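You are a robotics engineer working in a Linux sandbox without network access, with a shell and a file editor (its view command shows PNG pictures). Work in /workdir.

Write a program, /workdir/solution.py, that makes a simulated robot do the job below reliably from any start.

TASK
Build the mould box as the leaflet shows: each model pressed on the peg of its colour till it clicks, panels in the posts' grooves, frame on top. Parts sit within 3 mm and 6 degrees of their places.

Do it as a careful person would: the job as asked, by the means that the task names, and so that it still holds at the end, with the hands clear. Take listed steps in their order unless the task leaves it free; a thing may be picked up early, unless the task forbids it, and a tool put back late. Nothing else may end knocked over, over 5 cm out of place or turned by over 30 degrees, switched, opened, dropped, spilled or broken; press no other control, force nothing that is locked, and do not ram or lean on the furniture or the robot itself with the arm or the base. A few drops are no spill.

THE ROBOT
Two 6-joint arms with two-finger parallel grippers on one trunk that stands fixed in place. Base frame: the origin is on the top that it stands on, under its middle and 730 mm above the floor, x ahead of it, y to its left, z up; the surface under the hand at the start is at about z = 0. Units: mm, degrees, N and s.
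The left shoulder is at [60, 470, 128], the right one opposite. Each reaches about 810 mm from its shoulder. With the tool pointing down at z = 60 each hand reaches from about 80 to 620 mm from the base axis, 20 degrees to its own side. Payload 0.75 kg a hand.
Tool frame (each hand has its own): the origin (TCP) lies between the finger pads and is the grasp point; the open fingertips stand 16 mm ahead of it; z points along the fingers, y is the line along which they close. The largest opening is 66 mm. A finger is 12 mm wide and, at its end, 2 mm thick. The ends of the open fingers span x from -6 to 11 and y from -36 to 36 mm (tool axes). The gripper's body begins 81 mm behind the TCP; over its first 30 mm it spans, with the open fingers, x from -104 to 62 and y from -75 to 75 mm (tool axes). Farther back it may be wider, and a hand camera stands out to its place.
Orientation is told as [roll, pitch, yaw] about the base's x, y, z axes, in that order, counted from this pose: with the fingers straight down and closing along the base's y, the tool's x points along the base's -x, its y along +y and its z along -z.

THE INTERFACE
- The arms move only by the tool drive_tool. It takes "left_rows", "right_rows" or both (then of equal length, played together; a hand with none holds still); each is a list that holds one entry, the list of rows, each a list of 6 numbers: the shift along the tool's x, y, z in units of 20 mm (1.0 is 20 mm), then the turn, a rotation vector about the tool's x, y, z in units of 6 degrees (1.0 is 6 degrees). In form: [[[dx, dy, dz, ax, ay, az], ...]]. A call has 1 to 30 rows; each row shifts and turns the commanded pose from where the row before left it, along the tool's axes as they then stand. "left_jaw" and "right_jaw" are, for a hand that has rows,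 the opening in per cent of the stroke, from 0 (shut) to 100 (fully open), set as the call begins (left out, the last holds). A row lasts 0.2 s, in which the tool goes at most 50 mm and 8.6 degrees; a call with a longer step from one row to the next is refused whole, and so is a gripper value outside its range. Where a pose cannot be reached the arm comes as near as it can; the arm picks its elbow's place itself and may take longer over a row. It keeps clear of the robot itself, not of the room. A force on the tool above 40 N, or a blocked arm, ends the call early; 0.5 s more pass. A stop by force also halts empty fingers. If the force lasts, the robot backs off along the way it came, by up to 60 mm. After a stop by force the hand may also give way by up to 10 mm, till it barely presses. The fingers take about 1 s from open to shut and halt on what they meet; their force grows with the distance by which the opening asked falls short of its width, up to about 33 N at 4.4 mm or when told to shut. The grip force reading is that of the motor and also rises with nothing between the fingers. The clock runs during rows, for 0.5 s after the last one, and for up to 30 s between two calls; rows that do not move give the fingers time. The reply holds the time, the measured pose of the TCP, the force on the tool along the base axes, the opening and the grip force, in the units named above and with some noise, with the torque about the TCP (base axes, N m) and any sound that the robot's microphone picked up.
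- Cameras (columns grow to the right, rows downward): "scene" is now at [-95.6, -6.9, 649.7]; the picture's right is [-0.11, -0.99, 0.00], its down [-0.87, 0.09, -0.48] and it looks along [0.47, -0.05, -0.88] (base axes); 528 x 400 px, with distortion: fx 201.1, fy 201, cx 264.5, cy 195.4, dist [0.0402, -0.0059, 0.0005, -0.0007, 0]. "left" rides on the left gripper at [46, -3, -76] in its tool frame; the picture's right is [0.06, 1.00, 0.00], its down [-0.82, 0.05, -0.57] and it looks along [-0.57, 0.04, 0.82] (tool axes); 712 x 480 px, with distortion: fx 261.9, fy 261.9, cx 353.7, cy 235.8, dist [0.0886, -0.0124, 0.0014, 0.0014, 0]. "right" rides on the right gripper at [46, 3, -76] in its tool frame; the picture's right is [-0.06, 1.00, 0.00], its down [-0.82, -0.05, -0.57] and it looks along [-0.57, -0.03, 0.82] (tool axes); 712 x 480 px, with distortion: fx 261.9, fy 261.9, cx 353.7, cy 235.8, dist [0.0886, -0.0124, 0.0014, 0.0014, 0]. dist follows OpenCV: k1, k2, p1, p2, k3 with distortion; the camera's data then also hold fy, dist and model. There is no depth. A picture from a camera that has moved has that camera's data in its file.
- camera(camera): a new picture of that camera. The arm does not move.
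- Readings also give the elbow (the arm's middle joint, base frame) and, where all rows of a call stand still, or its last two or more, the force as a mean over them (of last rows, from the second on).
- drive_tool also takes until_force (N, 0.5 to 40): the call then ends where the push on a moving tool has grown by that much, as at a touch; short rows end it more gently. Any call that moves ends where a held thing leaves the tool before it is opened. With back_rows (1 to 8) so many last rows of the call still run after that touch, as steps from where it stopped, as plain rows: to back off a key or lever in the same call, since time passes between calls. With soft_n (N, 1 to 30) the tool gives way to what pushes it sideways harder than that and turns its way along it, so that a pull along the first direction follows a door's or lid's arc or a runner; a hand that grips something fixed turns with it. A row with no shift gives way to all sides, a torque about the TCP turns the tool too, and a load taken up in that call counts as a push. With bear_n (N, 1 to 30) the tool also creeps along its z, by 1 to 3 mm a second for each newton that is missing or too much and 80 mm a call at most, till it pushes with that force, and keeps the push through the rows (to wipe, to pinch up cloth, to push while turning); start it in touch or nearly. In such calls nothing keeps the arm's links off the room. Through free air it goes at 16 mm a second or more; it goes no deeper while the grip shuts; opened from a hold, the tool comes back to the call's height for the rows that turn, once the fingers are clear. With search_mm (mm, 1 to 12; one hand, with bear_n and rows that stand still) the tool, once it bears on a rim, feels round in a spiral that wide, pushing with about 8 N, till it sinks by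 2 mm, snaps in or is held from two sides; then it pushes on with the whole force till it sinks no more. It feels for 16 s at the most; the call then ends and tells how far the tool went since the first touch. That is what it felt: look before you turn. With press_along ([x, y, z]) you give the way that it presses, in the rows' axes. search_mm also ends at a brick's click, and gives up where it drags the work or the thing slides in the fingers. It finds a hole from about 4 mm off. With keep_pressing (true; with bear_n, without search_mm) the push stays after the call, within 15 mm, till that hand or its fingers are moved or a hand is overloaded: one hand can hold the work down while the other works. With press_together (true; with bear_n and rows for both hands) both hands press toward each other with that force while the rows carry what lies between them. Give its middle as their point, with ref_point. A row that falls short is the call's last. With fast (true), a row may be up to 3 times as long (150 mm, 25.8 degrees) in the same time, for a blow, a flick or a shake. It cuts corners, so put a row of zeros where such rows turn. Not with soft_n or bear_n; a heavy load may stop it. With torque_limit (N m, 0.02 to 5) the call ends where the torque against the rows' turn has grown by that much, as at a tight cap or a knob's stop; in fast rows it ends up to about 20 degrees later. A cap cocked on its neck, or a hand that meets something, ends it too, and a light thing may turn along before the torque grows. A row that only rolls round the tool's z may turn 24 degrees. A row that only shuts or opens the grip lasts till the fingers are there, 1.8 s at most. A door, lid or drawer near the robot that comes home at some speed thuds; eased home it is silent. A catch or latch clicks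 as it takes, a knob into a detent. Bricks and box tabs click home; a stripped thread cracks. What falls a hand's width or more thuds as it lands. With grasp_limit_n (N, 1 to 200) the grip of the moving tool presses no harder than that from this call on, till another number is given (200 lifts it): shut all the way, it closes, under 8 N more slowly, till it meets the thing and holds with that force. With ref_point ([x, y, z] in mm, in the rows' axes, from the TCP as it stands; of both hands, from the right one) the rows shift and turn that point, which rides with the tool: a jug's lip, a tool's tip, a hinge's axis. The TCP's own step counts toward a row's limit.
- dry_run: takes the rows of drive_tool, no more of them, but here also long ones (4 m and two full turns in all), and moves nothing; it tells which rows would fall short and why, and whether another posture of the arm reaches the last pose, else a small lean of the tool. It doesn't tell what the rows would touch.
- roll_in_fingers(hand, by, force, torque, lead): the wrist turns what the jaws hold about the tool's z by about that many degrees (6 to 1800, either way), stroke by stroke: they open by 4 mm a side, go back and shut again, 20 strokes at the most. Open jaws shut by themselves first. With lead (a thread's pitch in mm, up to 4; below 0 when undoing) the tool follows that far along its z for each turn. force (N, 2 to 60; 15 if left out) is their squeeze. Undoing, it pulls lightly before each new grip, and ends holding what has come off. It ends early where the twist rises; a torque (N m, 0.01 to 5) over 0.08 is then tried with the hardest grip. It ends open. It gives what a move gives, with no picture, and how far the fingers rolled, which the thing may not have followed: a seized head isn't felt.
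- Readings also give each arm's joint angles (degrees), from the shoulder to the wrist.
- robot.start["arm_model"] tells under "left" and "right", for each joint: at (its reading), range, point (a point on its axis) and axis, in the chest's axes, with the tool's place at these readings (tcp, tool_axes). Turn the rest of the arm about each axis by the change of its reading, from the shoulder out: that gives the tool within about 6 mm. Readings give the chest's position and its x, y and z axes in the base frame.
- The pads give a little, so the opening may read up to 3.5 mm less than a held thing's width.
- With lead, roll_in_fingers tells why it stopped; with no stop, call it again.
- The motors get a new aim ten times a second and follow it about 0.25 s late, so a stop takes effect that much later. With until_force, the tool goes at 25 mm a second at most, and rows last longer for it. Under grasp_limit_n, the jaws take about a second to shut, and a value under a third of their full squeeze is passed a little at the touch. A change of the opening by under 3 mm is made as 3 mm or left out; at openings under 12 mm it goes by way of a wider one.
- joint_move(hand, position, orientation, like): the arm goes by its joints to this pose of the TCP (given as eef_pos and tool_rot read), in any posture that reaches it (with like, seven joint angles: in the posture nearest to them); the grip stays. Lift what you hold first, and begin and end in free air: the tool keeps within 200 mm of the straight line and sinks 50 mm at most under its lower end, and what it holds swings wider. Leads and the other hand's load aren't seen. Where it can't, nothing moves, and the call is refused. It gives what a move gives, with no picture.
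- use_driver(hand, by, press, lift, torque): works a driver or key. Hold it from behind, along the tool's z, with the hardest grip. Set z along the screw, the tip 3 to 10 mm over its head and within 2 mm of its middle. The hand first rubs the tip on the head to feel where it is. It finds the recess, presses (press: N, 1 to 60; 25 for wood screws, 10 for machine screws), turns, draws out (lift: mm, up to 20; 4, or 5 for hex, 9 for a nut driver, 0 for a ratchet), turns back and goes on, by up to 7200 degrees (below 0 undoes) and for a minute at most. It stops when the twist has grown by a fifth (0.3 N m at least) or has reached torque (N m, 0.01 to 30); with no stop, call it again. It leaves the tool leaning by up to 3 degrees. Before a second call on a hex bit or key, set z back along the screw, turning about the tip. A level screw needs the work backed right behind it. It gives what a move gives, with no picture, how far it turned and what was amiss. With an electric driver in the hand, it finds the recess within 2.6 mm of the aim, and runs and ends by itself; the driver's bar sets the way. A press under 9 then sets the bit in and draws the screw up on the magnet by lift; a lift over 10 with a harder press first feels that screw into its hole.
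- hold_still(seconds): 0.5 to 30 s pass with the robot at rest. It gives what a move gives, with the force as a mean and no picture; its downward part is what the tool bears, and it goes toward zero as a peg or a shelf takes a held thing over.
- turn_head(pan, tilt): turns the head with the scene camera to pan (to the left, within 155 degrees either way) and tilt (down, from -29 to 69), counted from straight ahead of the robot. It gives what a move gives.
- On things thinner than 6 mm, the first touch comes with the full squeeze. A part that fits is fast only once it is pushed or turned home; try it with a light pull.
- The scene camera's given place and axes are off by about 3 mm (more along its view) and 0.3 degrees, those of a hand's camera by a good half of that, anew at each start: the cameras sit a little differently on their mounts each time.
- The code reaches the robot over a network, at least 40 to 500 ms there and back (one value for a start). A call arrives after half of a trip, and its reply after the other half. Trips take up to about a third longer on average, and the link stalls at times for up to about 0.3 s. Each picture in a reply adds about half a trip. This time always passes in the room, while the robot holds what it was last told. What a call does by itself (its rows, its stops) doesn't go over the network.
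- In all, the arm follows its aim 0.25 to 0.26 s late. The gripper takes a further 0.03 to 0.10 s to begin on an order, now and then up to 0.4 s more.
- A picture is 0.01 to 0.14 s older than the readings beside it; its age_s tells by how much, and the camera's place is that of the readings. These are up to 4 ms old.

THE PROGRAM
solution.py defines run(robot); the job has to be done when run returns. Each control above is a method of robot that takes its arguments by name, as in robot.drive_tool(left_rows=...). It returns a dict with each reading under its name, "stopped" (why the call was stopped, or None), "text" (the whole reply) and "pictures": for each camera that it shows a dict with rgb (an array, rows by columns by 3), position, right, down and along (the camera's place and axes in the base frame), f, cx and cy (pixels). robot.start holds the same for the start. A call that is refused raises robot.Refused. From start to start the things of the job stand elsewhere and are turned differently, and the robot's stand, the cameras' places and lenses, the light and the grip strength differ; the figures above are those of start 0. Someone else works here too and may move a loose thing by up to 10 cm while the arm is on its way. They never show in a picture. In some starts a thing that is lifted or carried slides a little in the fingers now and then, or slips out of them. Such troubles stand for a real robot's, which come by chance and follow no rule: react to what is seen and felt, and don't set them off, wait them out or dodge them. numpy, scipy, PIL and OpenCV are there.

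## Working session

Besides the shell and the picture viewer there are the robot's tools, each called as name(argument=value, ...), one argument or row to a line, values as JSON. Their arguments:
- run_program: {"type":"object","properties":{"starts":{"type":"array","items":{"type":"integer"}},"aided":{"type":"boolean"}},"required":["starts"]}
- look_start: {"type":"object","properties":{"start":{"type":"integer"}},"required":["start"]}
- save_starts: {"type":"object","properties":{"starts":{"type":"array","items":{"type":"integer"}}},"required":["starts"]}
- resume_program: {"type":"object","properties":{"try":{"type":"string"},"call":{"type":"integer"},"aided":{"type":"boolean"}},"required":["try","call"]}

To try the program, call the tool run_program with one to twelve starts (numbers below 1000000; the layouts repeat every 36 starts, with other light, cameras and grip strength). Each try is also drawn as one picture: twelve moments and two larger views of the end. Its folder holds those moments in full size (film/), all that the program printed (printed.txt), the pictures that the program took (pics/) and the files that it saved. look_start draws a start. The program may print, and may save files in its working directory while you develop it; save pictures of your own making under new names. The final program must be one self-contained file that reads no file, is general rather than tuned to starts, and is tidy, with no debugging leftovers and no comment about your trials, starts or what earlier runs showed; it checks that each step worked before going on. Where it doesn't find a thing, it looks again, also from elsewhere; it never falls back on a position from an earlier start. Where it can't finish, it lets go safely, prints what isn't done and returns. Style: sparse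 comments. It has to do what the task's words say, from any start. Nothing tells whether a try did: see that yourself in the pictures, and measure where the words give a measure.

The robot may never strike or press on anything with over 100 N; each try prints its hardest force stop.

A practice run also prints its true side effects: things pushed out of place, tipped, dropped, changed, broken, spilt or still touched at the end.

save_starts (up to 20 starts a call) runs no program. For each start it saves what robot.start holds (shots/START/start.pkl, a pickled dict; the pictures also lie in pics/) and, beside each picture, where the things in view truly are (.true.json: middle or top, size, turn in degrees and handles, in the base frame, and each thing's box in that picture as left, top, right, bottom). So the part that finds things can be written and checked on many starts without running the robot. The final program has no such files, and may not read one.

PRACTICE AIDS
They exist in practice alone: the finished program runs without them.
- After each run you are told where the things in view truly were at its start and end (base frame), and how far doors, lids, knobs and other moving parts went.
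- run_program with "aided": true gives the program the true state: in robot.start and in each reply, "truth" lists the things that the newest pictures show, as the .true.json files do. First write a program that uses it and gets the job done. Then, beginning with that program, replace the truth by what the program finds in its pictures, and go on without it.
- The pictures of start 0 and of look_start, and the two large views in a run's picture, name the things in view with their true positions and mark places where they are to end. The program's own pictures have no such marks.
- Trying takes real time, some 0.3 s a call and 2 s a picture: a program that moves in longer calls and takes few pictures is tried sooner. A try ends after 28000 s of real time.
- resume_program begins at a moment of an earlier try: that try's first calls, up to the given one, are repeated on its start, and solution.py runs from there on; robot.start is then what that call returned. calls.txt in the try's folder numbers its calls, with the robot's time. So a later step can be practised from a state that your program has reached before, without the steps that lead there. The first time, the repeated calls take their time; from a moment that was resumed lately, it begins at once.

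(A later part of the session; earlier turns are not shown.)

```bash
cd /workdir && cat src/h_work.py
```

```text
# ---------------------------------------------------------------- looking, taking and carrying

EVEN = (1, 1, 1, 0.5, 0.5, 0.5)
PADS = (PAD_MIDDLE, 0, 8)


class Bench(Table):
    def travel(self, arm, goal, opening=None, short=0.0):
        """Up, across and down to the goal, or to short above it."""
        space, load = self.space(arm, as_is=True), None
        widest = max(arm.opening, opening or 0)
        if arm.held:
            points = np.vstack([arm.held.kind.shape.lines[:, :3], arm.held.kind.shape.corners])
            points = apply(arm.held.local, points[::len(points) // 60 + 1])
            load, widest = np.c_[points, np.full(len(points), 2.0)], arm.span
        up, over = space.above(arm.T, widest), space.above(goal, widest)
        route = space.route(inverse(arm.sign, up), inverse(arm.sign, over), widest, load)
        legs = [line(arm.sign, arm.T, up), route, line(arm.sign, over, shift(z=min(short, (over - goal)[2, 3])) @ goal)]
        arm.parked = False
        if opening is not None and opening > arm.opening:
            arm.follow([legs.pop(0)])
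        arm.follow(legs, opening)

    def park(self, arm):
        if not arm.parked:
            self.travel(arm, shift(300, -470 * arm.sign, 220) @ DOWN)
            arm.parked = True

    def use(self, sign):
        arm = self.arms[sign < 0]
        self.park(self.other(arm))
        return arm

    def look_round(self):
        """Surveys the table with the arms out of the way; for what is missing, from other angles and with the hands' cameras."""
        for arm in sorted(self.arms, key=lambda arm: arm.held is not None):
            self.park(arm)
        for pan, tilt in ((0, 60), (-14, 52), (14, 67)):
            self.robot.turn_head(pan=pan, tilt=tilt)
            self.survey()
            if not self.missing():
                return
        for x, y in ((370, 200), (140, 200), (140, -200), (370, -200)):
            if self.missing() and not any(arm.held for arm in self.arms):
                view = self.view_of(np.array([x, y, 0]), 200, [])
                for kind in self.missing():
                    if kind in (BASE, RACK, FRAME):
                        self.survey_large(view, kind)
                    else:
                        self.survey_small(view, kind, 0.15)
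        if self.missing():
            self.phantoms.clear()

    def calibrate(self, arm, marks):
        """Learns the arm's joint offsets and its camera's seat from views of things whose shapes are known."""
        self.use(arm.sign)
        places, sightings, taken, space = {mark: mark.T for mark in marks}, [], [], self.space(arm)
        options = {mark: [option for distance in (115, 165) for option in
                          zip(*space.viewpoints(mark.middle, distance, (0, 18, 34, 48), 35))] for mark in marks}
        for mark in [marks[i] for i in (0, 0, 1, 1, 1, 0, 0, 0, 1, 1)]:
            if not options[mark]:
                continue

            def worth(option):
                T, q = option
                novelty = min([norm((q - other) * [0.7, 1, 1, 0.8, 1, 0.45]) for other in taken], default=T[2, 3] / 2)
                return min(novelty, 110) - 0.12 * abs(q - arm.q).max() - 1.1 * max(0, angle_between(T[:3, 2], (0, 0, -1)) - 20)

            T, q = max(options[mark], key=worth)
            taken.append(q)
            self.travel(arm, T, 66)
            view = self.look(arm)
            try:
                found = self.seek(view, mark, 40 if len(sightings) < 2 else 20, UNCALIBRATED)
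            except Lost:
                continue
            weight = inv(np.linalg.cholesky(found.spread + np.diag(np.repeat([0.3, 0.1], 3) ** 2)))
            sightings.append((mark, arm.reading, inv(view.T) @ found.T, weight))
            arm.offsets, arm.mount, solved, misses = calibration(arm, sightings, places)
            note("calibration", arm.side, mark.kind.name, arm.offsets, untwist(inv(arm.nominal_mount) @ arm.mount), misses, [T[:3, 3] for T in solved.values()])  # DBG
            for thing, T in solved.items():
                thing.put(T)
            if len(sightings) >= 7:
                break
        if len(sightings) < 5 or np.sort(misses)[-2] > 4:
            raise Lost(f"the {arm.side} arm's views don't agree")
        arm.calibrated = True

    def view_of(self, target, distance, shun):
        """Brings an empty hand's camera to look at the target, from another side than the postures in shun."""
        options = []
        for arm in (arm for arm in self.arms if not arm.held):
            for T, q in zip(*self.space(arm).viewpoints(target, distance, (0, 18, 34, 48))):
                cost = angle_between(T[:3, 2], (0, 0, -1)) / 14 + abs(q[5]) / 120 + abs(q - arm.q).max() / 200 + arm.parked
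                cost += norm(target[:2] - (60, -470 * arm.sign)) / 150 + max(0, 1 - within_limits(q) / 15)
                options.append((cost + sum(4 * (norm(q - other) < 70) for other in shun), arm, T, q))
        if not options:
            raise Lost("no hand can get a view there")
        _, arm, T, q = min(options, key=lambda option: option[0])
        shun.append(q)
        self.travel(self.use(arm.sign), T, 66)
        return self.look(arm)

    def study(self, thing):
        """Finds the thing's exact pose; what doesn't look like it from two sides is forgotten."""
        shun = []
        for last in (False, True):
            try:
                self.sight(self.view_of(thing.middle, 75 + thing.kind.shape.radius, shun), thing)
            except Lost:
                continue
            if last or thing.share >= thing.kind.sure:
                return
            thing.studied = False
        self.phantoms.append(thing.middle[:2])
        self.things.remove(thing)
        raise Lost(f"the {thing.kind.name} isn't where it seemed to be")

    def plan(self, thing):
        kind, arm, best = thing.kind, thing.holder, Carry(np.inf)
        lying = max(kind.rests, key=lambda rest: rest[2, :3] @ thing.T[2, :3])
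        spots = self.free_spots(thing, kind.rests[:1] + [lying] * (kind is POST and lying is not kind.rests[0]))
        seats = {i: self.base.T @ T for i, T in enumerate(kind.seats) if all(other.seat != i for other in self.of_kind(kind))}
        present = [thing.grip.altered(T=inv(thing.local))] if arm in self.arms else []
        for grips in (kind.grips, kind.grips + kind.makeshifts):
            if best.cost > 2 * RELAY:
                planner = Planner(kind, [self.space(each, thing) for each in self.arms], grips + present)
                source = planner.holding(arm.sign, thing.T) if present else planner.table(thing.T, 40)
                best = min(best, planner.plan(thing.T, source, seats, spots, thing.regrip), key=lambda carry: carry.cost)
                note("plan", kind.name, best.cost, *([best.sign, best.seat, best.goal[:3, 3], "lean", angle_between((thing.T @ best.hold)[:3, 2], (0, 0, -1)), angle_between((best.goal @ best.hold)[:3, 2], (0, 0, -1)), best.onward and angle_between((best.goal @ best.onward.hold)[:3, 2], (0, 0, -1))] if best.grip else []))  # DBG
        if not np.isfinite(best.cost):
            raise Trouble(f"no way to bring the {kind.name} to its place")
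        return best

    def grasp(self, arm, thing, carry, T):
        """Goes in from the backed pose and shuts the fingers on the part at T."""
        goal, grip = T @ carry.hold, carry.grip
        try:
            arm.glide([goal @ shift(z=-7)], PADS, pace=10)
            arm.settle(goal, PADS, EVEN, 0.9)
        except Unreachable:
            if norm(change(arm.T, goal)) > 4:
                raise
        if grip.on_table:
            arm.glide([shift(z=-3) @ goal], PADS, pace=2, free=False)
        arm.jaws(0)
        note("gripped", arm.width, grip.width, untwist(inv(goal) @ arm.T))  # DBG
        if abs(arm.width + 1.2 - grip.width) > 3.5:
            arm.jaws(grip.opening)
            arm.glide([arm.T @ BACKED], PADS, free=False)
            thing.studied = thing.holder is not None
            raise Trouble(f"the fingers missed the {thing.kind.name}")
        slid = untwist(inv(arm.T) @ goal) * [1, 0, 1, 0, 1, 0]
        thing.holder, thing.local, thing.gripped, thing.grip = arm, twist(slid) @ inv(carry.hold), arm.width, grip
        arm.held, thing.taken, thing.regrip, thing.doubted = thing, thing.local, False, False

    def pick(self, thing, carry):
        arm, before, kind = self.use(carry.sign), thing.T, thing.kind
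        self.travel(arm, before @ carry.hold @ BACKED, carry.grip.opening)
        view = self.look(arm)
        try:
            if norm(self.sight(view, thing)[:3]) < 5 and kind in MODELS:
                thing.put(fit([view], kind.shape, thing.T, (1, 1, 0.8, 0.6, 0.6, 2), [thing], before).T, thing.holder)
        except Lost:
            if not thing.doubted or thing.holder:
                thing.studied, thing.doubted = thing.holder is not None, True
                raise
        off = change(before @ carry.hold, thing.T @ carry.hold)
        if max(norm(off[:3]), norm(off[3:])) > 12 or thing.share < kind.sure - 0.05 and not thing.doubted:
            thing.studied, thing.doubted = thing.holder is not None, True
            raise Trouble(f"the {kind.name} doesn't lie as it did")
        self.grasp(arm, thing, carry, thing.T)
        arm.glide([shift(z=24) @ arm.T], PADS, pace=6, free=not carry.grip.on_table)
        return arm

    def pass_over(self, giver, carry):
        """Passes the held part to the other hand in mid air."""
        thing, onward, taker = giver.held, carry.onward, self.other(giver)
        self.travel(self.use(giver.sign), carry.goal @ inv(thing.local))
        self.check_hold(self.look(giver), giver)
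        opening = thing.grip.opening
        if gap_between(hand_at(giver.T, opening), hand_at(thing.T @ onward.hold, onward.grip.opening)) < 8:
            raise Trouble(f"the {thing.kind.name} has slid in the fingers")
        self.travel(taker, thing.T @ onward.hold @ BACKED, onward.grip.opening)
        view = self.furnish(self.look(taker), self.arms).in_hand(taker.T)
        found = track(view, thing.kind.shape, [inv(taker.T) @ thing.T], 5, (2, 3, 2, 1.5, 1.5, 1.5), [thing])
        show(view, "offered", thing.kind.shape, found, [thing], change(inv(taker.T) @ thing.T, found.T))  # DBG
        self.grasp(taker, thing, onward, taker.T @ found.T if found.share > FAIR else thing.T)
        giver.held = None
        giver.jaws(opening)
        giver.glide([giver.T @ shift(z=-45)], PADS, free=False)

    def check_hold(self, view, arm):
        """Measures how the part sits in the fingers; tells by how many degrees it has swung."""
        thing, own = arm.held, view.in_hand(arm.T)
        slack = (0.5, 1, 0.5, 1, 0.5, 1) if thing.kind in (LONG, SHORT) else (1.5, 1, 1, 1, 2, 1)
        found, slid = refit_held(own, thing.kind.shape, thing.local, thing.taken, slack, [thing], 20 if thing.kind is FRAME else 9)
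        swung = untwist(found.T @ inv(thing.local))[4]
        show(own, "held " + thing.kind.name, thing.kind.shape, found, [thing], apply(found.T, thing.kind.shape.middle) - apply(thing.local, thing.kind.shape.middle), untwist(found.T @ inv(thing.local))[3:], "SLID" * slid)  # DBG
        if found.share > 0.2:
            thing.local, thing.taken = found.T, found.T if slid else thing.taken
        self.furnish(view, [arm])
        if thing.kind is POST and self.weigh_grooves(view, thing, thing.T):
            thing.taken = thing.local
            raise Trouble("the post's grooves face another way than it seemed")
        return swung

    def lead(self, arm, poses, **how):
        """Takes the held part through the poses."""
        local = arm.held.local
        arm.glide([T @ inv(local) for T in poses], local[:3, 3], **how)

    def bring(self, arm, T, tolerance=1.0):
        local = arm.held.local
        arm.settle(T @ inv(local), local[:3, 3], arm.held.kind.weight, tolerance)

    def let_go(self, arm, T, holder=None):
        thing, arm.held = arm.held, None
        thing.put(T, holder)
        arm.relax()
        arm.jaws(thing.grip.opening)
        arm.glide([shift(z=34) @ arm.T], PADS, pace=9)

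    def set_down(self, arm, goal):
        thing = arm.held
        self.travel(arm, shift(z=22) @ goal @ inv(thing.local))
        self.check_hold(self.look(arm), arm)
        self.bring(arm, shift(z=5) @ goal)
        self.lead(arm, [shift(z=-3) @ goal], pace=2.5, free=False)
        note("set down", change(goal, thing.T), arm.force)  # DBG
        self.let_go(arm, goal)
        self.sight(self.look(arm), thing)

    def put_away(self, arm):
        """Sets the held part down on any free place."""
        thing = arm.held
        goals = np.array([spot @ same for _, spot in self.free_spots(thing, thing.kind.rests) for same in thing.kind.same])
        costs = self.space(self.use(arm.sign)).rate(goals @ inv(thing.local), thing.grip.opening, 40)
        if not np.isfinite(costs.min()):
            raise Trouble(f"no free place for the {thing.kind.name}")
        self.set_down(arm, goals[costs.argmin()])
```

```bash
cd /workdir && cat src/i_job.py; cat dev/tail.py dev/build.py dev/lg.sh
```

```text
# ---------------------------------------------------------------- the job

def on_corner(corner, inset, z, tilt):
    """A post leaning over one corner of its foot, with that corner so far inside the socket's."""
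    across = np.array([*corner, 0.0])
    return shift(*(11.5 - inset) * across[:2], z) @ twist(np.r_[0, 0, 0, np.cross((0, 0, tilt), across) / norm(across)]) @ shift(*-11 * across)


def on_end(half, beyond, y, z, drop):
    """A panel with its end at half lower by drop than the other, and so far beyond its place."""
    return shift(half + np.sign(half) * beyond, y, z) @ ry(np.degrees(np.arcsin(drop / 2 / half))) @ shift(-half)


class Job(Bench):
    def see_base(self, view):
        """The base's pose as this picture has it, which also takes up what the calibration leaves."""
        base, slack = self.base, (4, 4, 1.5, 0.5, 0.5, 1.5)
        shape, but = self.assembly(base)
        found = best_of([fit([view], shape, base.T, slack, but), track(view, shape, [base.T], 8, slack, but)])
        show(view, "base", shape, found, but, change(base.T, found.T))  # DBG
        if found.share < FAIR:
            raise Lost("the base isn't where it was")
        base.put(levelled(found.T, BASE_TOP))
        return found.T

    def see_seat(self, arm, place):
        view = self.look(arm)
        self.check_hold(view, arm)
        return self.see_base(view) @ place

    def handiest(self, arm, options, poses_of, need=1.0):
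        """The options that the arm can carry out, the easiest first."""
        space, thing = self.space(arm), arm.held
        costs = [space.rate(np.array(poses_of(option)) @ inv(thing.local), thing.grip.width, 0, need).max() for option in options]
        note("handiest", np.array(costs))  # DBG
        return [options[i] for i in np.argsort(costs) if np.isfinite(costs[i])]

    def enter_straight(self, arm, seat, attempt):
        """Straight down, then round the place in light touches, till the tips of pegs or pins lead the part in."""
        thing, entry = arm.held, arm.held.kind.entry
        aims = [shift(*rz(137.5 * k)[:2, 0] * 0.5 * k ** 0.5) @ seat for k in range(attempt, attempt + 9, 2)]
        self.bring(arm, shift(z=entry + 4) @ aims[0], 0.9)
        note("hover", change(seat, arm.held.T))  # DBG
        for aim in aims:
            self.lead(arm, [shift(z=min(change(seat, thing.T)[2], entry) - 4.5) @ aim], pace=2.5, free=False)
            note("touch", change(seat, aim)[:2], change(seat, thing.T), arm.force)  # DBG
            if change(seat, thing.T)[2] < entry - 3:
                return self.lead(arm, [shift(*change(seat, thing.T)[:2], -1) @ seat], pace=2.5, free=False)

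    def enter_socket(self, arm, seat, attempt):
        """A post dips one corner into the socket, slides into the socket's corner and rights itself there."""
        corners = self.handiest(arm, list(rectangle(1, 1)), lambda corner: [seat @ on_corner(corner, 0, 4, 10)])
        if not corners or attempt > 3:
            return self.enter_straight(arm, seat, attempt - 4 * bool(corners))
        corner = corners[attempt % min(len(corners), 2)]
        push = seat[:3, :2] @ corner * 0.6
        self.bring(arm, seat @ on_corner(corner, 2.2, SOCKET + 4, 10), 1.2)
        note("hover", corner, change(seat @ on_corner(corner, 2.2, SOCKET + 4, 10), arm.held.T))  # DBG
        self.lead(arm, [seat @ on_corner(corner, 2.2, SOCKET - 7.5, 10)], pace=3, free=False)
        note("dipped", apply(inv(seat) @ arm.held.T, [*11 * corner, 0]) * [*corner, 1], arm.force)  # DBG
        self.lead(arm, [seat @ on_corner(corner, -1, 0.5, 9), seat @ on_corner(corner, -0.5, -1, 2)], pace=1.5, free=False, push=push)
        note("cornered", apply(inv(seat) @ arm.held.T, [*11 * corner, 0]) * [*corner, 1], arm.force)  # DBG
        self.lead(arm, [shift(z=-2) @ seat], pace=2, free=False)

    def enter_grooves(self, arm, seat, attempt):
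        """A panel finds each groove from the side, where the posts give way, before it goes down."""
        thing = arm.held
        halves = [thing.kind.shape.high[0], thing.kind.shape.low[0]]
        halves = self.handiest(arm, halves, lambda half: [seat @ on_end(half, 0, 0, 45, 21)]) or halves
        half = halves[attempt % len(halves)]
        self.lead(arm, [seat @ on_end(half, -9, 0, 62, 21)])
        self.bring(arm, seat @ on_end(half, -9, 0, 45, 21), 1.2)
        note("hover", half, change(seat @ on_end(half, -9, 0, 45, 21), thing.T))  # DBG
        sweep = [(-2.5, 0, 45, 21), (-2, 2.5, 45, 21), (-1, -2.5, 45, 21), (1, 0, 45, 21), (6.5, 0, 46, 10), (7, 0, 45, 0)]
        self.lead(arm, [seat @ on_end(half, *step) for step in sweep], pace=2.5, free=False)
        note("levelled", change(seat, thing.T), arm.force)  # DBG
        sweep = [(1, 0, 45, 0), (0.5, 2.5, 45, 0), (0, -2.5, 44, 0), (0, 0, 43, 0), (0, 0, 33, 0)]
        self.lead(arm, [seat @ on_end(half, *step) for step in sweep], pace=2.5, free=False)
        note("centred", change(seat, thing.T), arm.force)  # DBG
        if change(seat, thing.T)[2] < 40 and abs(self.check_hold(self.look(arm), arm)) < 4:
            self.lead(arm, [shift(z=-2) @ seat], pace=5, free=False)

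    def press_home(self, arm, seat):
        """Presses a model till it clicks, easing off what pushes it sideways; other parts only lightly."""
        thing, sideways = arm.held, np.zeros(2)
        for force in range(5, 36, 5) if thing.kind in MODELS else (4, 8):
            if arm.clicked or norm(arm.force) > 29 or thing.kind not in MODELS and change(seat, thing.T)[2] < force / 3.3:
                break
            arm.bear(thing.local[:3, 3], force, sideways)
            sideways += 0.35 * arm.force[:2] * (norm(arm.force[:2]) > 6)
            note("bear", force, change(seat, thing.T), arm.force, arm.clicked)  # DBG

    def is_home(self, arm, seat):
        off = change(seat, arm.held.T)
        return arm.clicked if arm.held.kind in MODELS else off[2] < 3.2 and norm(off[:2]) < 4 and norm(off[3:]) < 5

    def insert(self, arm, index):
        thing = arm.held
        kind, place = thing.kind, thing.kind.seats[index]
        enter = {POST: self.enter_socket, LONG: self.enter_grooves, SHORT: self.enter_grooves}.get(kind, self.enter_straight)
        short = 56 if kind is POST else 20 if kind in MODELS else 0
        self.travel(self.use(arm.sign), shift(z=kind.entry + 20) @ self.base.T @ place @ inv(thing.local), short=short)
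        if short:
            view = self.look(arm)
            if view.edges(BASE.shape, self.base.T, [self.base])[3].sum() > 500:
                self.see_base(view)
            self.lead(arm, [shift(z=kind.entry + 20) @ self.base.T @ place], pace=12)
        for attempt in range(6):
            checkpoint(self, kind)  # DBG
            seat = self.see_seat(arm, place)
            if not self.handiest(arm, [self.base.T @ place], lambda T: [T], -2):
                thing.regrip = True
                raise Trouble(f"the {kind.name} sits badly in the fingers")
            arm.clicked = False
            enter(arm, seat, attempt)
            note("entered", attempt, change(seat, thing.T), arm.force, arm.clicked)  # DBG
            if change(seat, thing.T)[2] < min(kind.entry - 2, 6):
                self.press_home(arm, seat)
            if self.is_home(arm, seat):
                thing.seat = index
                self.let_go(arm, self.base.T @ place, self.base)
                return self.check_seated(self.look(arm), thing)
            arm.relax()
            self.lead(arm, [shift(z=kind.entry + 18 - change(seat, thing.T)[2]) @ thing.T], free=False)
        thing.regrip = True
        raise Trouble(f"the {kind.name} won't go into its place")

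    def seen_seated(self, view, thing):
        """Whether the picture shows the part in its seat, and its fit."""
        seat = self.see_base(view) @ thing.kind.seats[thing.seat]
        found = fit([view], thing.kind.shape, seat, (2, 2, 3, 3, 3, 3), [thing])
        off = change(seat, found.T)
        show(view, "seated " + thing.kind.name, thing.kind.shape, found, [thing], off)  # DBG
        return found.share > 0.7 * thing.kind.sure and norm(off[:2]) < 3 and abs(off[2]) < 5 and norm(off[3:]) < 5, found

    def check_seated(self, view, thing):
        """A part that neither this view nor another shows in its seat has to be taken again."""
        kind, (good, found) = thing.kind, self.seen_seated(view, thing)
        if not good:
            view = self.view_of(thing.middle, 75 + kind.shape.radius, [arm.q for arm in self.arms])
            good, found = self.seen_seated(view, thing)
        if good and not (kind is POST and self.weigh_grooves(view, thing, found.T)):
            return
        thing.seat = None
        if found.share < FAIR:
            self.things.remove(thing)
            raise Lost(f"the {kind.name} isn't in its place")
        if not good:
            thing.put(found.T, self.base)
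        raise Trouble(f"the {kind.name} isn't sitting right")

    def deliver(self, arm, carry):
        thing = arm.held
        if carry.onward:
            self.pass_over(arm, carry)
        elif carry.seat is None:
            self.set_down(self.use(arm.sign), carry.goal)
        else:
            seat = self.base.T @ thing.kind.seats[carry.seat]
            thing.local, thing.taken = (T @ inv(carry.goal) @ seat for T in (thing.local, thing.taken))
            self.insert(arm, carry.seat)

    def advance(self, kind):
        """Takes one part of this kind a step nearer to its seat."""
        waiting = [thing for thing in self.of_kind(kind) if thing.seat is None]
        if not waiting:
            raise Lost(f"no {kind.name} is in sight")
        thing = max(waiting, key=lambda thing: (thing.holder in self.arms, thing.holder is self.base, -thing.setbacks // 3,
                                                thing.studied and not thing.holder, abs(thing.middle[1])))
        try:
            if thing.holder in self.arms:
                return self.deliver(thing.holder, self.plan(thing))
            if not thing.studied and not thing.holder:
                self.study(thing)
            carry = self.plan(thing)
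            self.deliver(self.pick(thing, carry), carry)
        except Trouble:
            thing.setbacks += 1
            raise

    def prepare(self):
        for arm, kind in zip(self.arms, (FRAME, RACK)):
            if not arm.calibrated:
                self.calibrate(arm, [self.base, self.the(kind)][::arm.sign])

    def undone(self):
        return [kind for kind in ORDER if sum(thing.seat is not None for thing in self.of_kind(kind)) < len(kind.seats)]

    def attempt(self, step, *arguments):
        """Runs a step, after a look round if something was lost; tells whether it went well."""
        try:
            if self.unsure:
                self.look_round()
                self.unsure = False
            step(*arguments)
            return True
        except (Trouble, self.robot.Refused) as trouble:
            print(trouble)
            failed(self, trouble)  # DBG
            self.unsure |= isinstance(trouble, (Lost, Dropped))
            if isinstance(trouble, Dropped):
                self.things.remove(trouble.arm.held)
                trouble.arm.held = None
            return False

    def build(self):
        if any(self.attempt(self.prepare) for _ in range(5)):
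            for kind in ORDER:
                if kind.name.split()[0] in str(SKIP):  # DBG
                    continue  # DBG
                for _ in range(9 + 4 * len(kind.seats)):
                    if kind in self.undone():
                        checkpoint(self, kind)  # DBG
                        self.attempt(self.advance, kind)
                if kind in self.undone():
                    break
        self.unsure = False
        for arm in self.arms:
            if arm.held and not any(arm.held is None or self.attempt(self.put_away, arm) for _ in range(2)):
                arm.held = None
                self.attempt(arm.jaws, 66)
        for arm in self.arms:
            any(self.attempt(self.park, arm) for _ in range(3))
        print("Not done: " + ", ".join(kind.name for kind in self.undone()) if self.undone() else "The mould box is built.")


def run(robot):
    Job(robot).build()


# ======== development only
import os as _os, threading as _th, pickle as _pk, time as _tm, traceback as _tb
np.set_printoptions(precision=2, suppress=True, linewidth=200)
_S = dict(t=0.0, n=0, pic=0, truth=None, fails=0, log=None, shown=0)


def _fmt(a):
    if isinstance(a, float):
        return f"{a:.2f}"
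    if isinstance(a, (list, tuple)):
        return "[" + ", ".join(map(_fmt, a)) + "]"
    return str(a)


def note(*a):
    if _S["log"] is None:
        _S["log"] = open("log.txt", "w")
    _S["log"].write(f"{_S['n']:4d} {_S['t']:6.1f} " + " ".join(map(_fmt, a)) + "\n")
    _S["log"].flush()


def trace(arm, reply, n):
    extra = [l for l in reply["text"].split("\n") if not any(l.startswith(k) for k in ("time", "left_", "right_", "left joints", "right joints", "chest", "head"))]
    note("   .", arm.side[0], n, arm.T[:3, 3].round(1), "F", arm.force, "w", arm.width, reply["stopped"] or "", *extra)


def lags(arm, lag, way, steps, free, posture):
    _pk.dump((arm.sign, _S["n"], arm.reading, lag, way, steps.sum(0), steps[-1], free, posture - arm.q, arm.bias.copy(), arm.play.copy(), arm.force), _S.setdefault("lags", None) or _S.__setitem__("lags", open("lags.pkl", "wb")) or _S["lags"])
    _S["lags"].flush()
    note("   . short", posture - arm.q, "way", way.astype(int), "cart", change(arm.T, forward(arm.sign, posture)))


def show(view, name, shape, found, but, *more):
    _S["shown"] += 1
    note("fit", _S["shown"], name, found.share, round(found.length), found.T[:3, 3], *more)
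    uv = view.edges(shape, found.T, but)[1] if found.length else np.zeros((0, 2))
    _pk.dump((_S["n"], _S["cam"], name, found.share, uv), open(f"fit{_S['shown']:03d}.pkl", "wb"))


def check(job):
    names = {"base": "mould base", "post": "corner post", "frame": "tie frame", "long panel": "long side panel", "short panel": "short side panel", "leaflet": "mould box leaflet"}
    out = []
    for thing in job.things:
        true = [t for t in _S["truth"] or [] if t["name"] in (names.get(thing.kind.name, thing.kind.name), "model " + thing.kind.name)]
        d = min([norm(np.array(t["centre"][:2]) - thing.middle[:2]) for t in true], default=-1)
        out.append(f"{thing.kind.name}{thing.middle.round()}{heading(thing.T[:3, 0]):.0f}:{d:.0f}")
    note("world", *out)


class _Stop(Exception):
    pass


_KINDS = {k.name: k for k in MODELS + [BASE, POST, FRAME, LEAFLET, LONG, SHORT, RACK]}


class _Saver(_pk.Pickler):
    def persistent_id(self, o):
        if isinstance(o, Kind):
            return "kind:" + o.name
        if isinstance(o, _Spy):
            return "robot"
        if isinstance(o, type) and o in (Job, Arm, Thing, Grip):
            return "class:" + o.__name__

    def reducer_override(self, o):
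        if isinstance(o, (Job, Arm, Thing, Grip)):
            return object.__new__, (type(o),), o.__dict__
        return NotImplemented


def _load(robot):
    class Loader(_pk.Unpickler):
        def persistent_load(self, key):
            return robot if key == "robot" else _KINDS[key[5:]] if key.startswith("kind") else globals()[key[6:]]
    path, n = RESUME.split(":")
    _S["n"] = int(n)
    job = Loader(open(f"/workdir/runs/{path}/state{n}.pkl", "rb")).load()
    job.robot = robot
    return job


def checkpoint(job, kind):
    note("==", kind.name)
    with open(f"state{_S['n']}.pkl", "wb") as f:
        _Saver(f).dump(job)
    if kind.name == STOP_AT:
        raise _Stop


def failed(job, trouble):
    note("!! TROUBLE", type(trouble).__name__, trouble)
    _S["fails"] += 1
    if _S["fails"] >= MAX_FAILS:
        raise _Stop


class _Spy:
    def __init__(self, robot):
        self.robot, self.start, self.Refused = robot, robot.start, robot.Refused
        self.file = open("replies.pkl", "wb")
        _pk.dump(dict(robot.start), self.file)

    def __getattr__(self, name):
        def call(**k):
            reply = getattr(self.robot, name)(**k)
            _S["n"] += 1
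            _S["t"] = reply.get("time", _S["t"])
            if name == "camera":
                _S["cam"] = k["camera"]
                _S["truth"] = reply.get("truth")
            light = dict(reply)
            light["pictures"] = {c: {**p, "rgb": None} for c, p in reply.get("pictures", {}).items()}
            _pk.dump((name, k, light), self.file)
            self.file.flush()
            return reply
        return call


_run = run


def run(robot):
    def bite():
        print("WATCHDOG", flush=True)
        _os._exit(3)
    timer = _th.Timer(WATCHDOG, bite)
    timer.daemon = True
    timer.start()
    began = _tm.time()
    try:
        _load(_Spy(robot)).build() if RESUME else _run(_Spy(robot))
    except _Stop:
        print("stopped early")
    except Exception:
        note(_tb.format_exc())
        print(_tb.format_exc()[-700:])
    print("calls", _S["n"], "sim", _S["t"], "real", round(_tm.time() - began), "cpu", round(_tm.process_time()))
import sys,glob
# build.py final | build.py KEY=VALUE ...
text=''.join(open(f).read().rstrip('\n')+'\n\n\n' for f in sorted(glob.glob('/workdir/src/*.py'))).rstrip('\n')+'\n'
if sys.argv[1:]==['final']:
    text=''.join(l for l in text.splitlines(True) if not l.rstrip().endswith('# DBG'))
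else:
    o=dict(RESUME='None',SKIP='None',STOP_AT='None',MAX_FAILS='6',WATCHDOG='2400'); o.update(a.split('=') for a in sys.argv[1:])
    text+=open('/workdir/dev/tail.py').read()+''.join(f'{k} = {v if v.isdigit() or v=="None" else repr(v)}\n' for k,v in o.items())
open('/workdir/solution.py','w').write(text); compile(text,'solution.py','exec'); print(len(text.splitlines()),'lines')
#!/bin/bash
# lg.sh RUN [from [to]] : brief log
awk -v a=${2:-42} -v b=${3:-99999} '$1>=a && $1<=b' /workdir/runs/$1/log.txt | grep -v '   \. ' | grep -v 'fit [0-9]* base' | grep -v ' spots ' | sed -e 's/  */ /g' -e 's/\[ /[/g' -e 's/ False//' | cut -c1-${W:-130}
```

```bash
cd /workdir && for s in 29 10; do echo == $s; grep -n -E "TROUBLE" runs/024_start$s/log.txt | cut -c1-220; done; for s in 24 13; do echo == $s; grep -n -E "TROUBLE" runs/024_start$s/log.txt | cut -c1-220; done
```

```text
== 29
364: 169  424.8 !! TROUBLE Trouble the left arm was stopped: stopped in row 3 (left hand): the force on the tool passed its limit at 40 N (the readings are from after the stop); the commanded pose is now the measured one
833: 367  893.3 !! TROUBLE Unreachable the left arm can't get there
== 10
255: 122  307.8 !! TROUBLE Trouble the right arm was stopped: stopped in row 3 (right hand): the force on the tool passed its limit at 48 N (the readings are from after the stop); the commanded pose is now the measured o
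302: 139  335.5 !! TROUBLE Trouble the right arm was stopped: stopped in row 3 (right hand): the force on the tool passed its limit at 46 N (the readings are from after the stop); the commanded pose is now the measured o
1002: 445 1080.7 !! TROUBLE Unreachable the left arm can't get there
== 24
733: 318  845.0 !! TROUBLE Trouble the long panel won't go into its place
1063: 455 1200.5 !! TROUBLE Trouble the short panel won't go into its place
== 13
269: 130  326.5 !! TROUBLE Trouble the capstan doesn't lie as it did
```

```bash
cd /workdir && sed -n 335,372p runs/024_start29/log.txt | grep -v "\. short" | cut -c1-200; echo; sed -n 225,305p runs/024_start10/log.txt | grep -v "\. short" | cut -c1-200
```

```text
 159  408.8 hover [-0.82  0.65 13.06  0.09  0.21 -0.5 ]
 160  411.1    . l 8 [267.4 -95.7  35. ] F [-2.   4.6 -0.4] w 22.50 
 160  411.1 touch [-0.37  0.34] [-0.99 -0.2   5.04 -0.02  0.04 -0.15] [-2.   4.6 -0.4]
 161  412.8    . l 5 [267.9 -95.6  32. ] F [ 3.9 -8.6  1.7] w 22.50 
 161  412.8 touch [0.53 0.69] [-0.4  -0.2   1.98 -0.11  0.05  0.08] [ 3.9 -8.6  1.7]
 162  414.4    . l 5 [267.7 -95.8  31.8] F [-0.9  1.8  1.6] w 22.50 
 162  414.4 entered 1 [-0.49 -0.34  1.79 -0.21  0.01  0.46] [-0.9  1.8  1.6] False
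 163  415.9    . l 4 [267.5 -95.4  31.5] F [ 2.9 -9.2  6.3] w 22.50 
 163  415.9 bear 5 [-0.72 -0.05  1.61 -0.41  0.14  0.72] [ 2.9 -9.2  6.3] False
 164  417.5    . l 4 [267.4 -95.   31.4] F [-0.2 -1.8  3.8] w 22.50 
 164  417.5 bear 10 [-0.69  0.38  1.48 -0.49  0.21  1.07] [-0.2 -1.8  3.8] False
 165  419.0    . l 4 [267.2 -94.2  30.5] F [ 1.5 -4.7 10.6] w 22.30 
 165  419.0 bear 15 [-0.97  1.2   0.59 -0.24  0.48  1.32] [ 1.5 -4.7 10.6] False
 166  420.4    . l 4 [267.  -94.   30.5] F [  6.7 -17.5  12.7] w 22.30 
 166  420.4 bear 20 [-1.19  1.46  0.54 -0.21  0.47  1.3 ] [  6.7 -17.5  12.7] False
 167  422.0    . l 4 [267.  -93.9  30.2] F [ 3.  -5.2 19. ] w 22.30 
 167  422.0 bear 25 [-1.15  1.5   0.31 -0.32  0.39  1.37] [ 3.  -5.2 19. ] False
 168  423.5    . l 4 [266.9 -93.8  30.1] F [ 1.2 -6.1 21.2] w 22.30 
 168  423.5 bear 30 [-1.17  1.53  0.29 -0.71  0.33  1.52] [ 1.2 -6.1 21.2] False
 169  424.8    . l 4 [267.2 -94.   31.1] F [-1.8  5.4  2.3] w 22.30 stopped in row 3 (left hand): the force on the tool passed its limit at 40 N (the readings are from after the stop); the commanded p
 169  424.8 !! TROUBLE Trouble the left arm was stopped: stopped in row 3 (left hand): the force on the tool passed its limit at 40 N (the readings are from after the stop); the commanded pose is now 
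 169  424.8 == capstan
 169  424.8 plan capstan 9.52 -1 None [182.53  67.47  12.88] lean 32.88 61.44 None
 169  424.8 plan capstan 9.46 -1 None [182.53  67.47  12.88] lean 32.88 61.44 None
 170  451.0    . l 44 [183.7  69.4 192.3] F [ 1.3 -8.3 -0.6] w 22.30  stops so far: 1, the hardest at 40 N
 171  454.5    . l 44 [172.7  75.3  54.2] F [-1.3 -1.6 -0.2] w 22.30  stops so far: 1, the hardest at 40 N
 172  454.5 fit 43 held capstan 0.70 412 [ 4.58 -0.39 18.31] [ 0.59 -0.51 -0.2 ] [-0.55  2.81 -0.3 ] 
 173  457.4    . l 7 [173.8  77.9  34.3] F [-1.5 -0.4 -1.1] w 22.30  stops so far: 1, the hardest at 40 N

 112  293.8    . r 5 [ 316.9 -164.1   57.6] F [-1.  -0.5 -1. ] w 22.40 
 112  293.8 == capstan
 113  293.8 fit 36 held capstan 0.62 575 [-4.76 -0.02 14.38] [ 0.77 -0.34 -2.67] [-0.74  0.31 -0.75] 
 113  293.8 fit 37 base 0.84 2506 [ 355.91 -143.84   16.04] [ 0.06  0.01  0.04  0.01  0.4  -0.03]
 113  293.8 handiest [2.4]
 114  296.4    . r 6 [ 318.6 -166.5   40.2] F [-0.7 -0.7 -2.1] w 22.40 
 115  297.8    . r 4 [ 319.  -166.    40.7] F [-0.9 -1.4 -0.8] w 22.40 
 115  297.8 hover [ 0.58 -0.67 10.88  0.09 -0.19 -0.27]
 116  299.8    . r 7 [ 318.2 -165.1   31. ] F [-0.5 -1.1 -1.7] w 22.40 
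 116  299.8 touch [0. 0.] [-0.27  0.17  1.16 -0.15  0.1   0.  ] [-0.5 -1.1 -1.7]
 117  301.2    . r 4 [ 318.3 -164.8   30.4] F [-0.8 -5.1  2.6] w 22.40 
 117  301.2 entered 0 [-0.07  0.61  0.62  0.22 -0.18 -0.01] [-0.8 -5.1  2.6] False
 118  302.6    . r 4 [ 318.6 -164.9   30.3] F [-2.1 -1.3  8.6] w 22.40 
 118  302.6 bear 5 [ 0.21  0.48  0.55  0.5  -0.27 -0.31] [-2.1 -1.3  8.6] False
 119  303.9    . r 4 [ 318.6 -165.    30. ] F [-4.2 -6.2 15.3] w 22.40 
 119  303.9 bear 10 [ 0.24  0.42  0.21  0.39 -0.21 -0.03] [-4.2 -6.2 15.3] False
 120  305.3    . r 4 [ 318.5 -165.1   29.8] F [-0.3  2.5 17.8] w 22.40 
 120  305.3 bear 15 [ 0.14  0.34 -0.01  0.06 -0.22  0.72] [-0.3  2.5 17.8] False
 121  306.8    . r 4 [ 318.3 -164.9   29.7] F [-1.1  0.2 23.4] w 22.40 
 121  306.8 bear 20 [-0.11  0.57 -0.06 -0.4  -0.07  2.08] [-1.1  0.2 23.4] False
 122  307.8    . r 4 [ 318.4 -164.9   30. ] F [-2.6 -2.1  5.4] w 22.40 stopped in row 3 (right hand): the force on the tool passed its limit at 48 N (the readings are from after the stop); the command
 122  307.8 !! TROUBLE Trouble the right arm was stopped: stopped in row 3 (right hand): the force on the tool passed its limit at 48 N (the readings are from after the stop); the commanded pose is no
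 122  307.8 == capstan
 122  307.8 plan capstan 3.74 1 0 [ 325.14 -166.14   16.  ] lean 44.96 45.19 None
 123  312.7    . r 17 [ 318.7 -162.    83.2] F [ 0.5  4.2 -0.2] w 22.40  stops so far: 1, the hardest at 48 N
 124  312.7 fit 38 base 0.86 1971 [ 355.84 -143.82   16.16] [-0.07  0.02  0.16 -0.02  0.39 -0.  ]
 125  314.8    . r 6 [ 319.3 -165.3   60.4] F [-0.1 -1.1 -1.1] w 22.40  stops so far: 1, the hardest at 48 N
 125  314.8 == capstan
 126  314.8 fit 39 held capstan 0.70 544 [-3.28  0.11 13.38] [ 0.83  0.06 -1.61] [-0.15  2.86 -0.14] SLID
 126  314.8 fit 40 base 0.83 2401 [ 355.99 -143.81   16.02] [ 0.15  0.01  0.02  0.03  0.38 -0.05]
 126  314.8 handiest [3.07]
 127  317.7    . r 7 [ 319.6 -162.4   44.3] F [ 1.3  3.1 -1.1] w 22.40  stops so far: 1, the hardest at 48 N
 128  319.1    . r 4 [ 319.3 -164.3   40.8] F [ 0.4 -1.  -2.3] w 22.40  stops so far: 1, the hardest at 48 N
 129  320.4    . r 4 [ 319.2 -165.4   40.7] F [-0.3 -1.  -1.9] w 22.40  stops so far: 1, the hardest at 48 N
 129  320.4 hover [ 0.38 -0.2  12.36  0.15  0.06 -0.69]
 130  322.4    . r 7 [ 319.6 -165.2   35.5] F [-3.2 -1.1  5.6] w 22.40  stops so far: 1, the hardest at 48 N
 130  322.4 touch [0. 0.] [ 0.89 -0.03  7.15  0.14 -0.37 -0.4 ] [-3.2 -1.1  5.6]
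 131  324.0    . r 5 [ 319.8 -165.2   35.4] F [-0.8  1.   2.8] w 22.40  stops so far: 1, the hardest at 48 N
 131  324.0 touch [ 0.06 -0.7 ] [ 1.14 -0.03  7.07  0.21 -0.66 -0.23] [-0.8  1.   2.8]
 132  325.7    . r 6 [ 318.9 -165.3   33.1] F [ 1.4 -1.1 -2.4] w 22.40  stops so far: 1, the hardest at 48 N
 132  325.7 touch [-0.98 -0.17] [ 0.21 -0.08  4.81  0.22 -0.34 -0.08] [ 1.4 -1.1 -2.4]
 133  327.3    . r 5 [ 319.2 -164.8   31.4] F [-2.  -2.9  1.4] w 22.40  stops so far: 1, the hardest at 48 N
 133  327.3 touch [-0.32  1.18] [ 0.51  0.36  3.07  0.12 -0.3  -0.4 ] [-2.  -2.9  1.4]
 134  328.9    . r 5 [ 319.3 -165.    31. ] F [-5.7 -2.7  5.1] w 22.40  stops so far: 1, the hardest at 48 N
 134  328.9 entered 0 [ 0.59  0.21  2.68 -0.   -0.29 -0.21] [-5.7 -2.7  5.1] False
 135  330.2    . r 4 [ 319.3 -165.1   31. ] F [-1.4  0.   3.6] w 22.40  stops so far: 1, the hardest at 48 N
 135  330.2 bear 5 [ 0.65  0.13  2.68  0.06 -0.44 -0.21] [-1.4  0.   3.6] False
 136  331.6    . r 4 [ 319.2 -165.    30.5] F [-0.2  0.6 10.6] w 22.40  stops so far: 1, the hardest at 48 N
 136  331.6 bear 10 [ 0.6   0.27  2.25  0.3  -0.63 -0.05] [-0.2  0.6 10.6] False
 137  333.0    . r 4 [ 319.1 -165.1   30.5] F [-2.1 -1.8 16.6] w 22.40  stops so far: 1, the hardest at 48 N
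 137  333.0 bear 15 [ 0.53  0.25  2.24  0.6  -0.63  0.15] [-2.1 -1.8 16.6] False
 138  334.3    . r 4 [ 319.1 -165.2   30.6] F [-0.3 -3.1 20.8] w 22.40  stops so far: 1, the hardest at 48 N
 138  334.3 bear 20 [ 0.49  0.28  2.23  0.91 -0.39  0.7 ] [-0.3 -3.1 20.8] False
 139  335.5    . r 4 [ 319.2 -165.3   30.9] F [-2.6 -2.2  5.3] w 22.40 stopped in row 3 (right hand): the force on the tool passed its limit at 46 N (the readings are from after the stop); the command
 139  335.5 !! TROUBLE Trouble the right arm was stopped: stopped in row 3 (right hand): the force on the tool passed its limit at 46 N (the readings are from after the stop); the commanded pose is no
 139  335.5 == capstan
 139  335.5 plan capstan 8.77 1 None [ 227.73 -240.     12.88] lean 42.24 50.67 None
 139  335.5 plan capstan 8.77 1 None [ 227.73 -240.     12.88] lean 42.24 50.67 None
```

```bash
cd /workdir && for d in runs/024_start*; do echo -n "${d#runs/024_start}: "; awk '/ == (cask|buoy|capstan)/{k=$4} / bear /{ if ($NF=="True") printf "%s@%s(%s) ", k, $4, $(NF-1) } /TROUBLE/{printf "T "} / entered .*True/{printf "%s@enter ",k}' $d/log.txt; echo; done; grep -E "bear|entered|plan cap|held capstan" runs/024_start10/log.txt | sed -n 22,60p | cut -c1-170
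```

```text
10: cask@15(9.6]) buoy@15(7.6]) T T capstan@10(9.5]) T 
13: cask@20(16.2]) buoy@20(12.7]) T capstan@10(4.7]) 
14: cask@15(16.5]) buoy@15(12.9]) capstan@20(12.6]) 
17: cask@10(4.7]) buoy@15(12.7]) capstan@10(9.5]) 
21: cask@15(15.6]) buoy@15(15.7]) capstan@10(11.5]) 
22: cask@15(14.9]) buoy@10(10.1]) capstan@15(14.4]) 
24: cask@15(20.3]) buoy@10(9.3]) capstan@10(9.5]) T T 
29: cask@5(5.4]) buoy@10(12.6]) T capstan@20(10.2]) T 
3: cask@10(10.6]) buoy@10(15.5]) capstan@15(14.7]) 
35: cask@10(8.8]) buoy@10(9.2]) capstan@10(]) 
7: cask@10(11.1]) buoy@10(9.7]) capstan@10(]) 
9: cask@10(12.6]) buoy@10(11.1]) capstan@10(9.6]) 
 138  334.3 bear 20 [ 0.49  0.28  2.23  0.91 -0.39  0.7 ] [-0.3 -3.1 20.8] False
 139  335.5 plan capstan 8.77 1 None [ 227.73 -240.     12.88] lean 42.24 50.67 None
 139  335.5 plan capstan 8.77 1 None [ 227.73 -240.     12.88] lean 42.24 50.67 None
 142  360.5 fit 41 held capstan 0.73 561 [-3.84  0.07 14.15] [-0.34 -0.06  0.97] [-0.06 -0.98 -0.04] 
 151  373.3 plan capstan 3.19 1 0 [ 325.2  -166.08   16.  ] lean 47.74 45.00 None
 163  397.7 fit 45 held capstan 0.68 555 [-5.13 -0.04 17.56] [-0.2  -0.1   0.17] [-0.15  0.16 -0.15] 
 168  406.8 entered 0 [ 0.22  0.19  0.96  0.03 -0.14  0.08] [ 0.  -2.2  0.1] False
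 169  408.1 bear 5 [ 0.16  0.14  0.78 -0.12 -0.19  0.54] [ 0.1 -4.2  7.1] False
 170  409.5 bear 10 [ 0.06 -0.03 -0.17 -0.04 -0.2   1.13] [ 1.2 -0.7  9.5] True
 194  468.6 entered 0 [ 2.71 -3.39 -0.76 -0.44 -0.33  0.03] [ 5.5 -7.   2.3] False
 204  491.6 entered 1 [ 1.49 -3.26 -0.53 -0.23 -0.24  0.01] [ 3.1 -5.5  3.3] False
 226  545.0 entered 0 [ 0.69 -0.67  3.98 -0.24 -0.14  0.05] [-2.5 13.9 -2.3] False
 227  546.4 bear 4 [0.29 1.13 2.94 0.18 0.11 0.01] [-1.2  8.  -3.1] False
 228  547.8 bear 8 [-1.81  4.59  0.05  1.18  0.37 -0.08] [  0.7 -10.5   5.3] False
 239  571.2 entered 1 [ 0.25 -1.53  1.72 -0.09 -0.2   0.04] [-3.2 10.2 -2.5] False
 240  572.7 bear 4 [ 0.47 -1.16  3.3   0.23 -0.17  0.03] [ 1.1 -4.5  2. ] False
 241  574.1 bear 8 [-0.32  0.7  -0.75  0.91  0.06 -0.08] [ 2.1 -7.7  4.2] False
 270  639.8 entered 0 [ 0.25 -0.22 -1.78  0.28  0.05 -0.2 ] [-1.7 -3.  -1.9] False
 294  693.8 entered 0 [ 1.27  0.74 -0.85  0.28 -0.02 -0.09] [ 0.5  0.5 -0.6] False
 328  787.3 entered 0 [ 0.01  0.66 -0.85  0.27  0.07  0.15] [-2.  -2.8  0.1] False
 366  872.9 entered 0 [-1.66  0.28  0.92  0.05  0.13  0.1 ] [-6.8 -6.9  5.8] False
 390  934.6 entered 0 [ 0.6  -0.14 -0.8   0.06 -0.    0.1 ] [-4.6  7.5 -2.4] False
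 414  995.5 entered 0 [ 4.18 -3.04 49.67 -1.39 -1.07 -0.15] [-0.4 -1.   5.6] False
 425 1025.3 entered 1 [ 2.99 -3.24 46.08 -1.14 -0.91 -0.07] [-1.5  8.   2. ] False
 436 1055.6 entered 2 [ 3.5  -5.11 50.31 -1.48 -0.99  0.05] [0.1 0.8 4.1] False
 469 1143.9 entered 0 [0.91 1.06 0.88 0.32 0.01 0.21] [3.7 2.5 7. ] False
 492 1186.2 entered 0 [ 1.24 -0.52  1.26  0.13  0.09 -0.07] [-2.  -1.  -1.5] False
 493 1187.6 bear 4 [ 1.   -0.66  0.78 -0.01  0.12  0.08] [2.3 2.8 3.8] False
```

```bash
cd /workdir && grep -E "bear|entered|plan |held |gripped|touch|hover" runs/024_start29/log.txt | awk '$1>130 && $1<215' | cut -c1-170
```

```text
 133  360.7 gripped 22.50 24.00 [-0.06  0.51 -0.19  0.1   0.19 -0.16]
 139  375.2 fit 39 held capstan 0.70 501 [-4.52 -0.1  19.62] [ 0.26 -0.28  0.91] [-0.45  0.44 -0.35] 
 141  379.5 hover [-0.04  0.69 10.29  0.02  0.01 -0.36]
 142  381.6 touch [0. 0.] [-0.04 -0.66  5.26 -0.32 -0.12 -0.24] [ 1.5 -3.5  0.4]
 143  383.3 touch [ 0.06 -0.7 ] [-0.12 -0.99  4.97 -0.37 -0.12 -0.04] [ 2.9 -5.6  1.6]
 144  385.0 touch [-0.98 -0.17] [ 0.28  0.07  3.23 -0.3  -0.26  0.23] [-2.4  4.4 -1.8]
 145  386.6 entered 0 [ 0.21 -0.85  2.08 -0.38 -0.09 -0.1 ] [-0.6  1.   0.1] False
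 146  388.2 bear 5 [-0.   -0.39  1.77 -0.48  0.06 -0.02] [ 0.8 -3.9  3.3] False
 147  389.6 bear 10 [-0.42  1.1   1.2  -0.17  0.64 -0.13] [ 0.9 -2.   7.8] False
 148  391.1 bear 15 [-0.91  3.54 -1.21  0.15  1.29  0.32] [  6.  -12.5   8.7] False
 149  392.6 bear 20 [-1.08  3.95 -1.7   0.16  1.71  0.71] [  3.4 -15.5  13.3] False
 150  394.1 bear 25 [-1.18  4.09 -2.7   0.04  1.84  1.12] [ 1.5 -5.3 14. ] False
 151  395.6 bear 30 [-1.43  5.02 -4.29  0.14  1.96  1.32] [ 3.2 -5.9 20.7] False
 152  397.1 bear 35 [-1.48  5.11 -4.37 -0.01  2.01  1.2 ] [ 0.4 -7.7 19.4] False
 155  401.1 fit 41 held capstan 0.73 510 [ 3.23 -0.08 18.06] [ 6.17  0.5  -2.64] [1.24 6.18 0.88] SLID
 159  408.8 hover [-0.82  0.65 13.06  0.09  0.21 -0.5 ]
 160  411.1 touch [-0.37  0.34] [-0.99 -0.2   5.04 -0.02  0.04 -0.15] [-2.   4.6 -0.4]
 161  412.8 touch [0.53 0.69] [-0.4  -0.2   1.98 -0.11  0.05  0.08] [ 3.9 -8.6  1.7]
 162  414.4 entered 1 [-0.49 -0.34  1.79 -0.21  0.01  0.46] [-0.9  1.8  1.6] False
 163  415.9 bear 5 [-0.72 -0.05  1.61 -0.41  0.14  0.72] [ 2.9 -9.2  6.3] False
 164  417.5 bear 10 [-0.69  0.38  1.48 -0.49  0.21  1.07] [-0.2 -1.8  3.8] False
 165  419.0 bear 15 [-0.97  1.2   0.59 -0.24  0.48  1.32] [ 1.5 -4.7 10.6] False
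 166  420.4 bear 20 [-1.19  1.46  0.54 -0.21  0.47  1.3 ] [  6.7 -17.5  12.7] False
 167  422.0 bear 25 [-1.15  1.5   0.31 -0.32  0.39  1.37] [ 3.  -5.2 19. ] False
 168  423.5 bear 30 [-1.17  1.53  0.29 -0.71  0.33  1.52] [ 1.2 -6.1 21.2] False
 169  424.8 plan capstan 9.52 -1 None [182.53  67.47  12.88] lean 32.88 61.44 None
 169  424.8 plan capstan 9.46 -1 None [182.53  67.47  12.88] lean 32.88 61.44 None
 172  454.5 fit 43 held capstan 0.70 412 [ 4.58 -0.39 18.31] [ 0.59 -0.51 -0.2 ] [-0.55  2.81 -0.3 ] 
 181  468.8 plan capstan 3.29 -1 0 [ 268.21 -107.68   16.  ] lean 54.76 38.00 None
 187  482.9 gripped 22.50 24.00 [-1.12  0.12 -0.06  0.32  0.13  0.07]
 193  497.5 fit 47 held capstan 0.71 508 [-3.98 -0.06 18.79] [-0.24 -0.06  0.22] [0.   0.31 0.  ] 
 197  505.0 hover [ 0.32 -0.87 13.49 -0.2  -0.03  0.62]
 198  507.3 touch [0. 0.] [-0.66 -1.45  6.64 -0.24 -0.08  0.23] [-3.3  6.7 -1. ]
 199  509.0 touch [ 0.06 -0.7 ] [-0.28 -3.87  7.16 -0.57 -0.27 -0.13] [ 0.1 -0.8  0. ]
 200  510.9 touch [-0.98 -0.17] [-0.69 -2.66  7.23 -0.88 -0.3   0.19] [ 0.5 -2.5 -0.1]
 201  512.8 touch [-0.32  1.18] [-0.49 -1.94  7.03 -0.79 -0.16  0.12] [-0.2 -1.3  0.4]
 202  514.7 touch [1.33 0.48] [ 0.44 -1.2   6.36 -0.41 -0.09 -0.03] [-1.5  2.6 -1.1]
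 202  514.7 entered 0 [ 0.44 -1.2   6.36 -0.41 -0.09 -0.03] [-1.5  2.6 -1.1] False
 205  518.2 fit 49 held capstan 0.67 511 [-3.58 -0.07 18.59] [ 0.36 -0.01 -0.23] [-0.    0.14 -0.  ] 
 207  522.5 hover [-0.08 -0.04 12.02  0.02  0.05  0.46]
 208  524.6 touch [-0.37  0.34] [ 0.08 -1.47  6.89 -0.53  0.16  0.06] [-1.8  5.   0. ]
 209  526.5 touch [0.53 0.69] [-0.31 -1.37  5.87 -0.4  -0.27 -0.23] [-2.2  1.9  0.1]
 210  528.1 touch [ 0.94 -0.6 ] [ 0.35 -2.61  6.92 -0.43 -0.22 -0.19] [-2.6  3.  -1.3]
 211  529.8 touch [-0.61 -1.17] [ 0.06 -2.83  6.64 -0.52 -0.26 -0.17] [-2.2  3.9 -0.4]
 212  531.7 touch [-1.39  0.57] [-0.51 -1.59  4.98 -0.79 -0.06  0.48] [ 1.2 -2.8 -2.8]
 212  531.7 entered 1 [-0.51 -1.59  4.98 -0.79 -0.06  0.48] [ 1.2 -2.8 -2.8] False
 213  533.3 bear 5 [-0.84 -0.13  2.91 -0.69  0.12  0.45] [ 1.4 -2.9  2.5] False
 214  534.8 bear 10 [-0.91  0.51  1.69 -0.61  0.55  0.74] [ 2.  -6.   4.7] False
```

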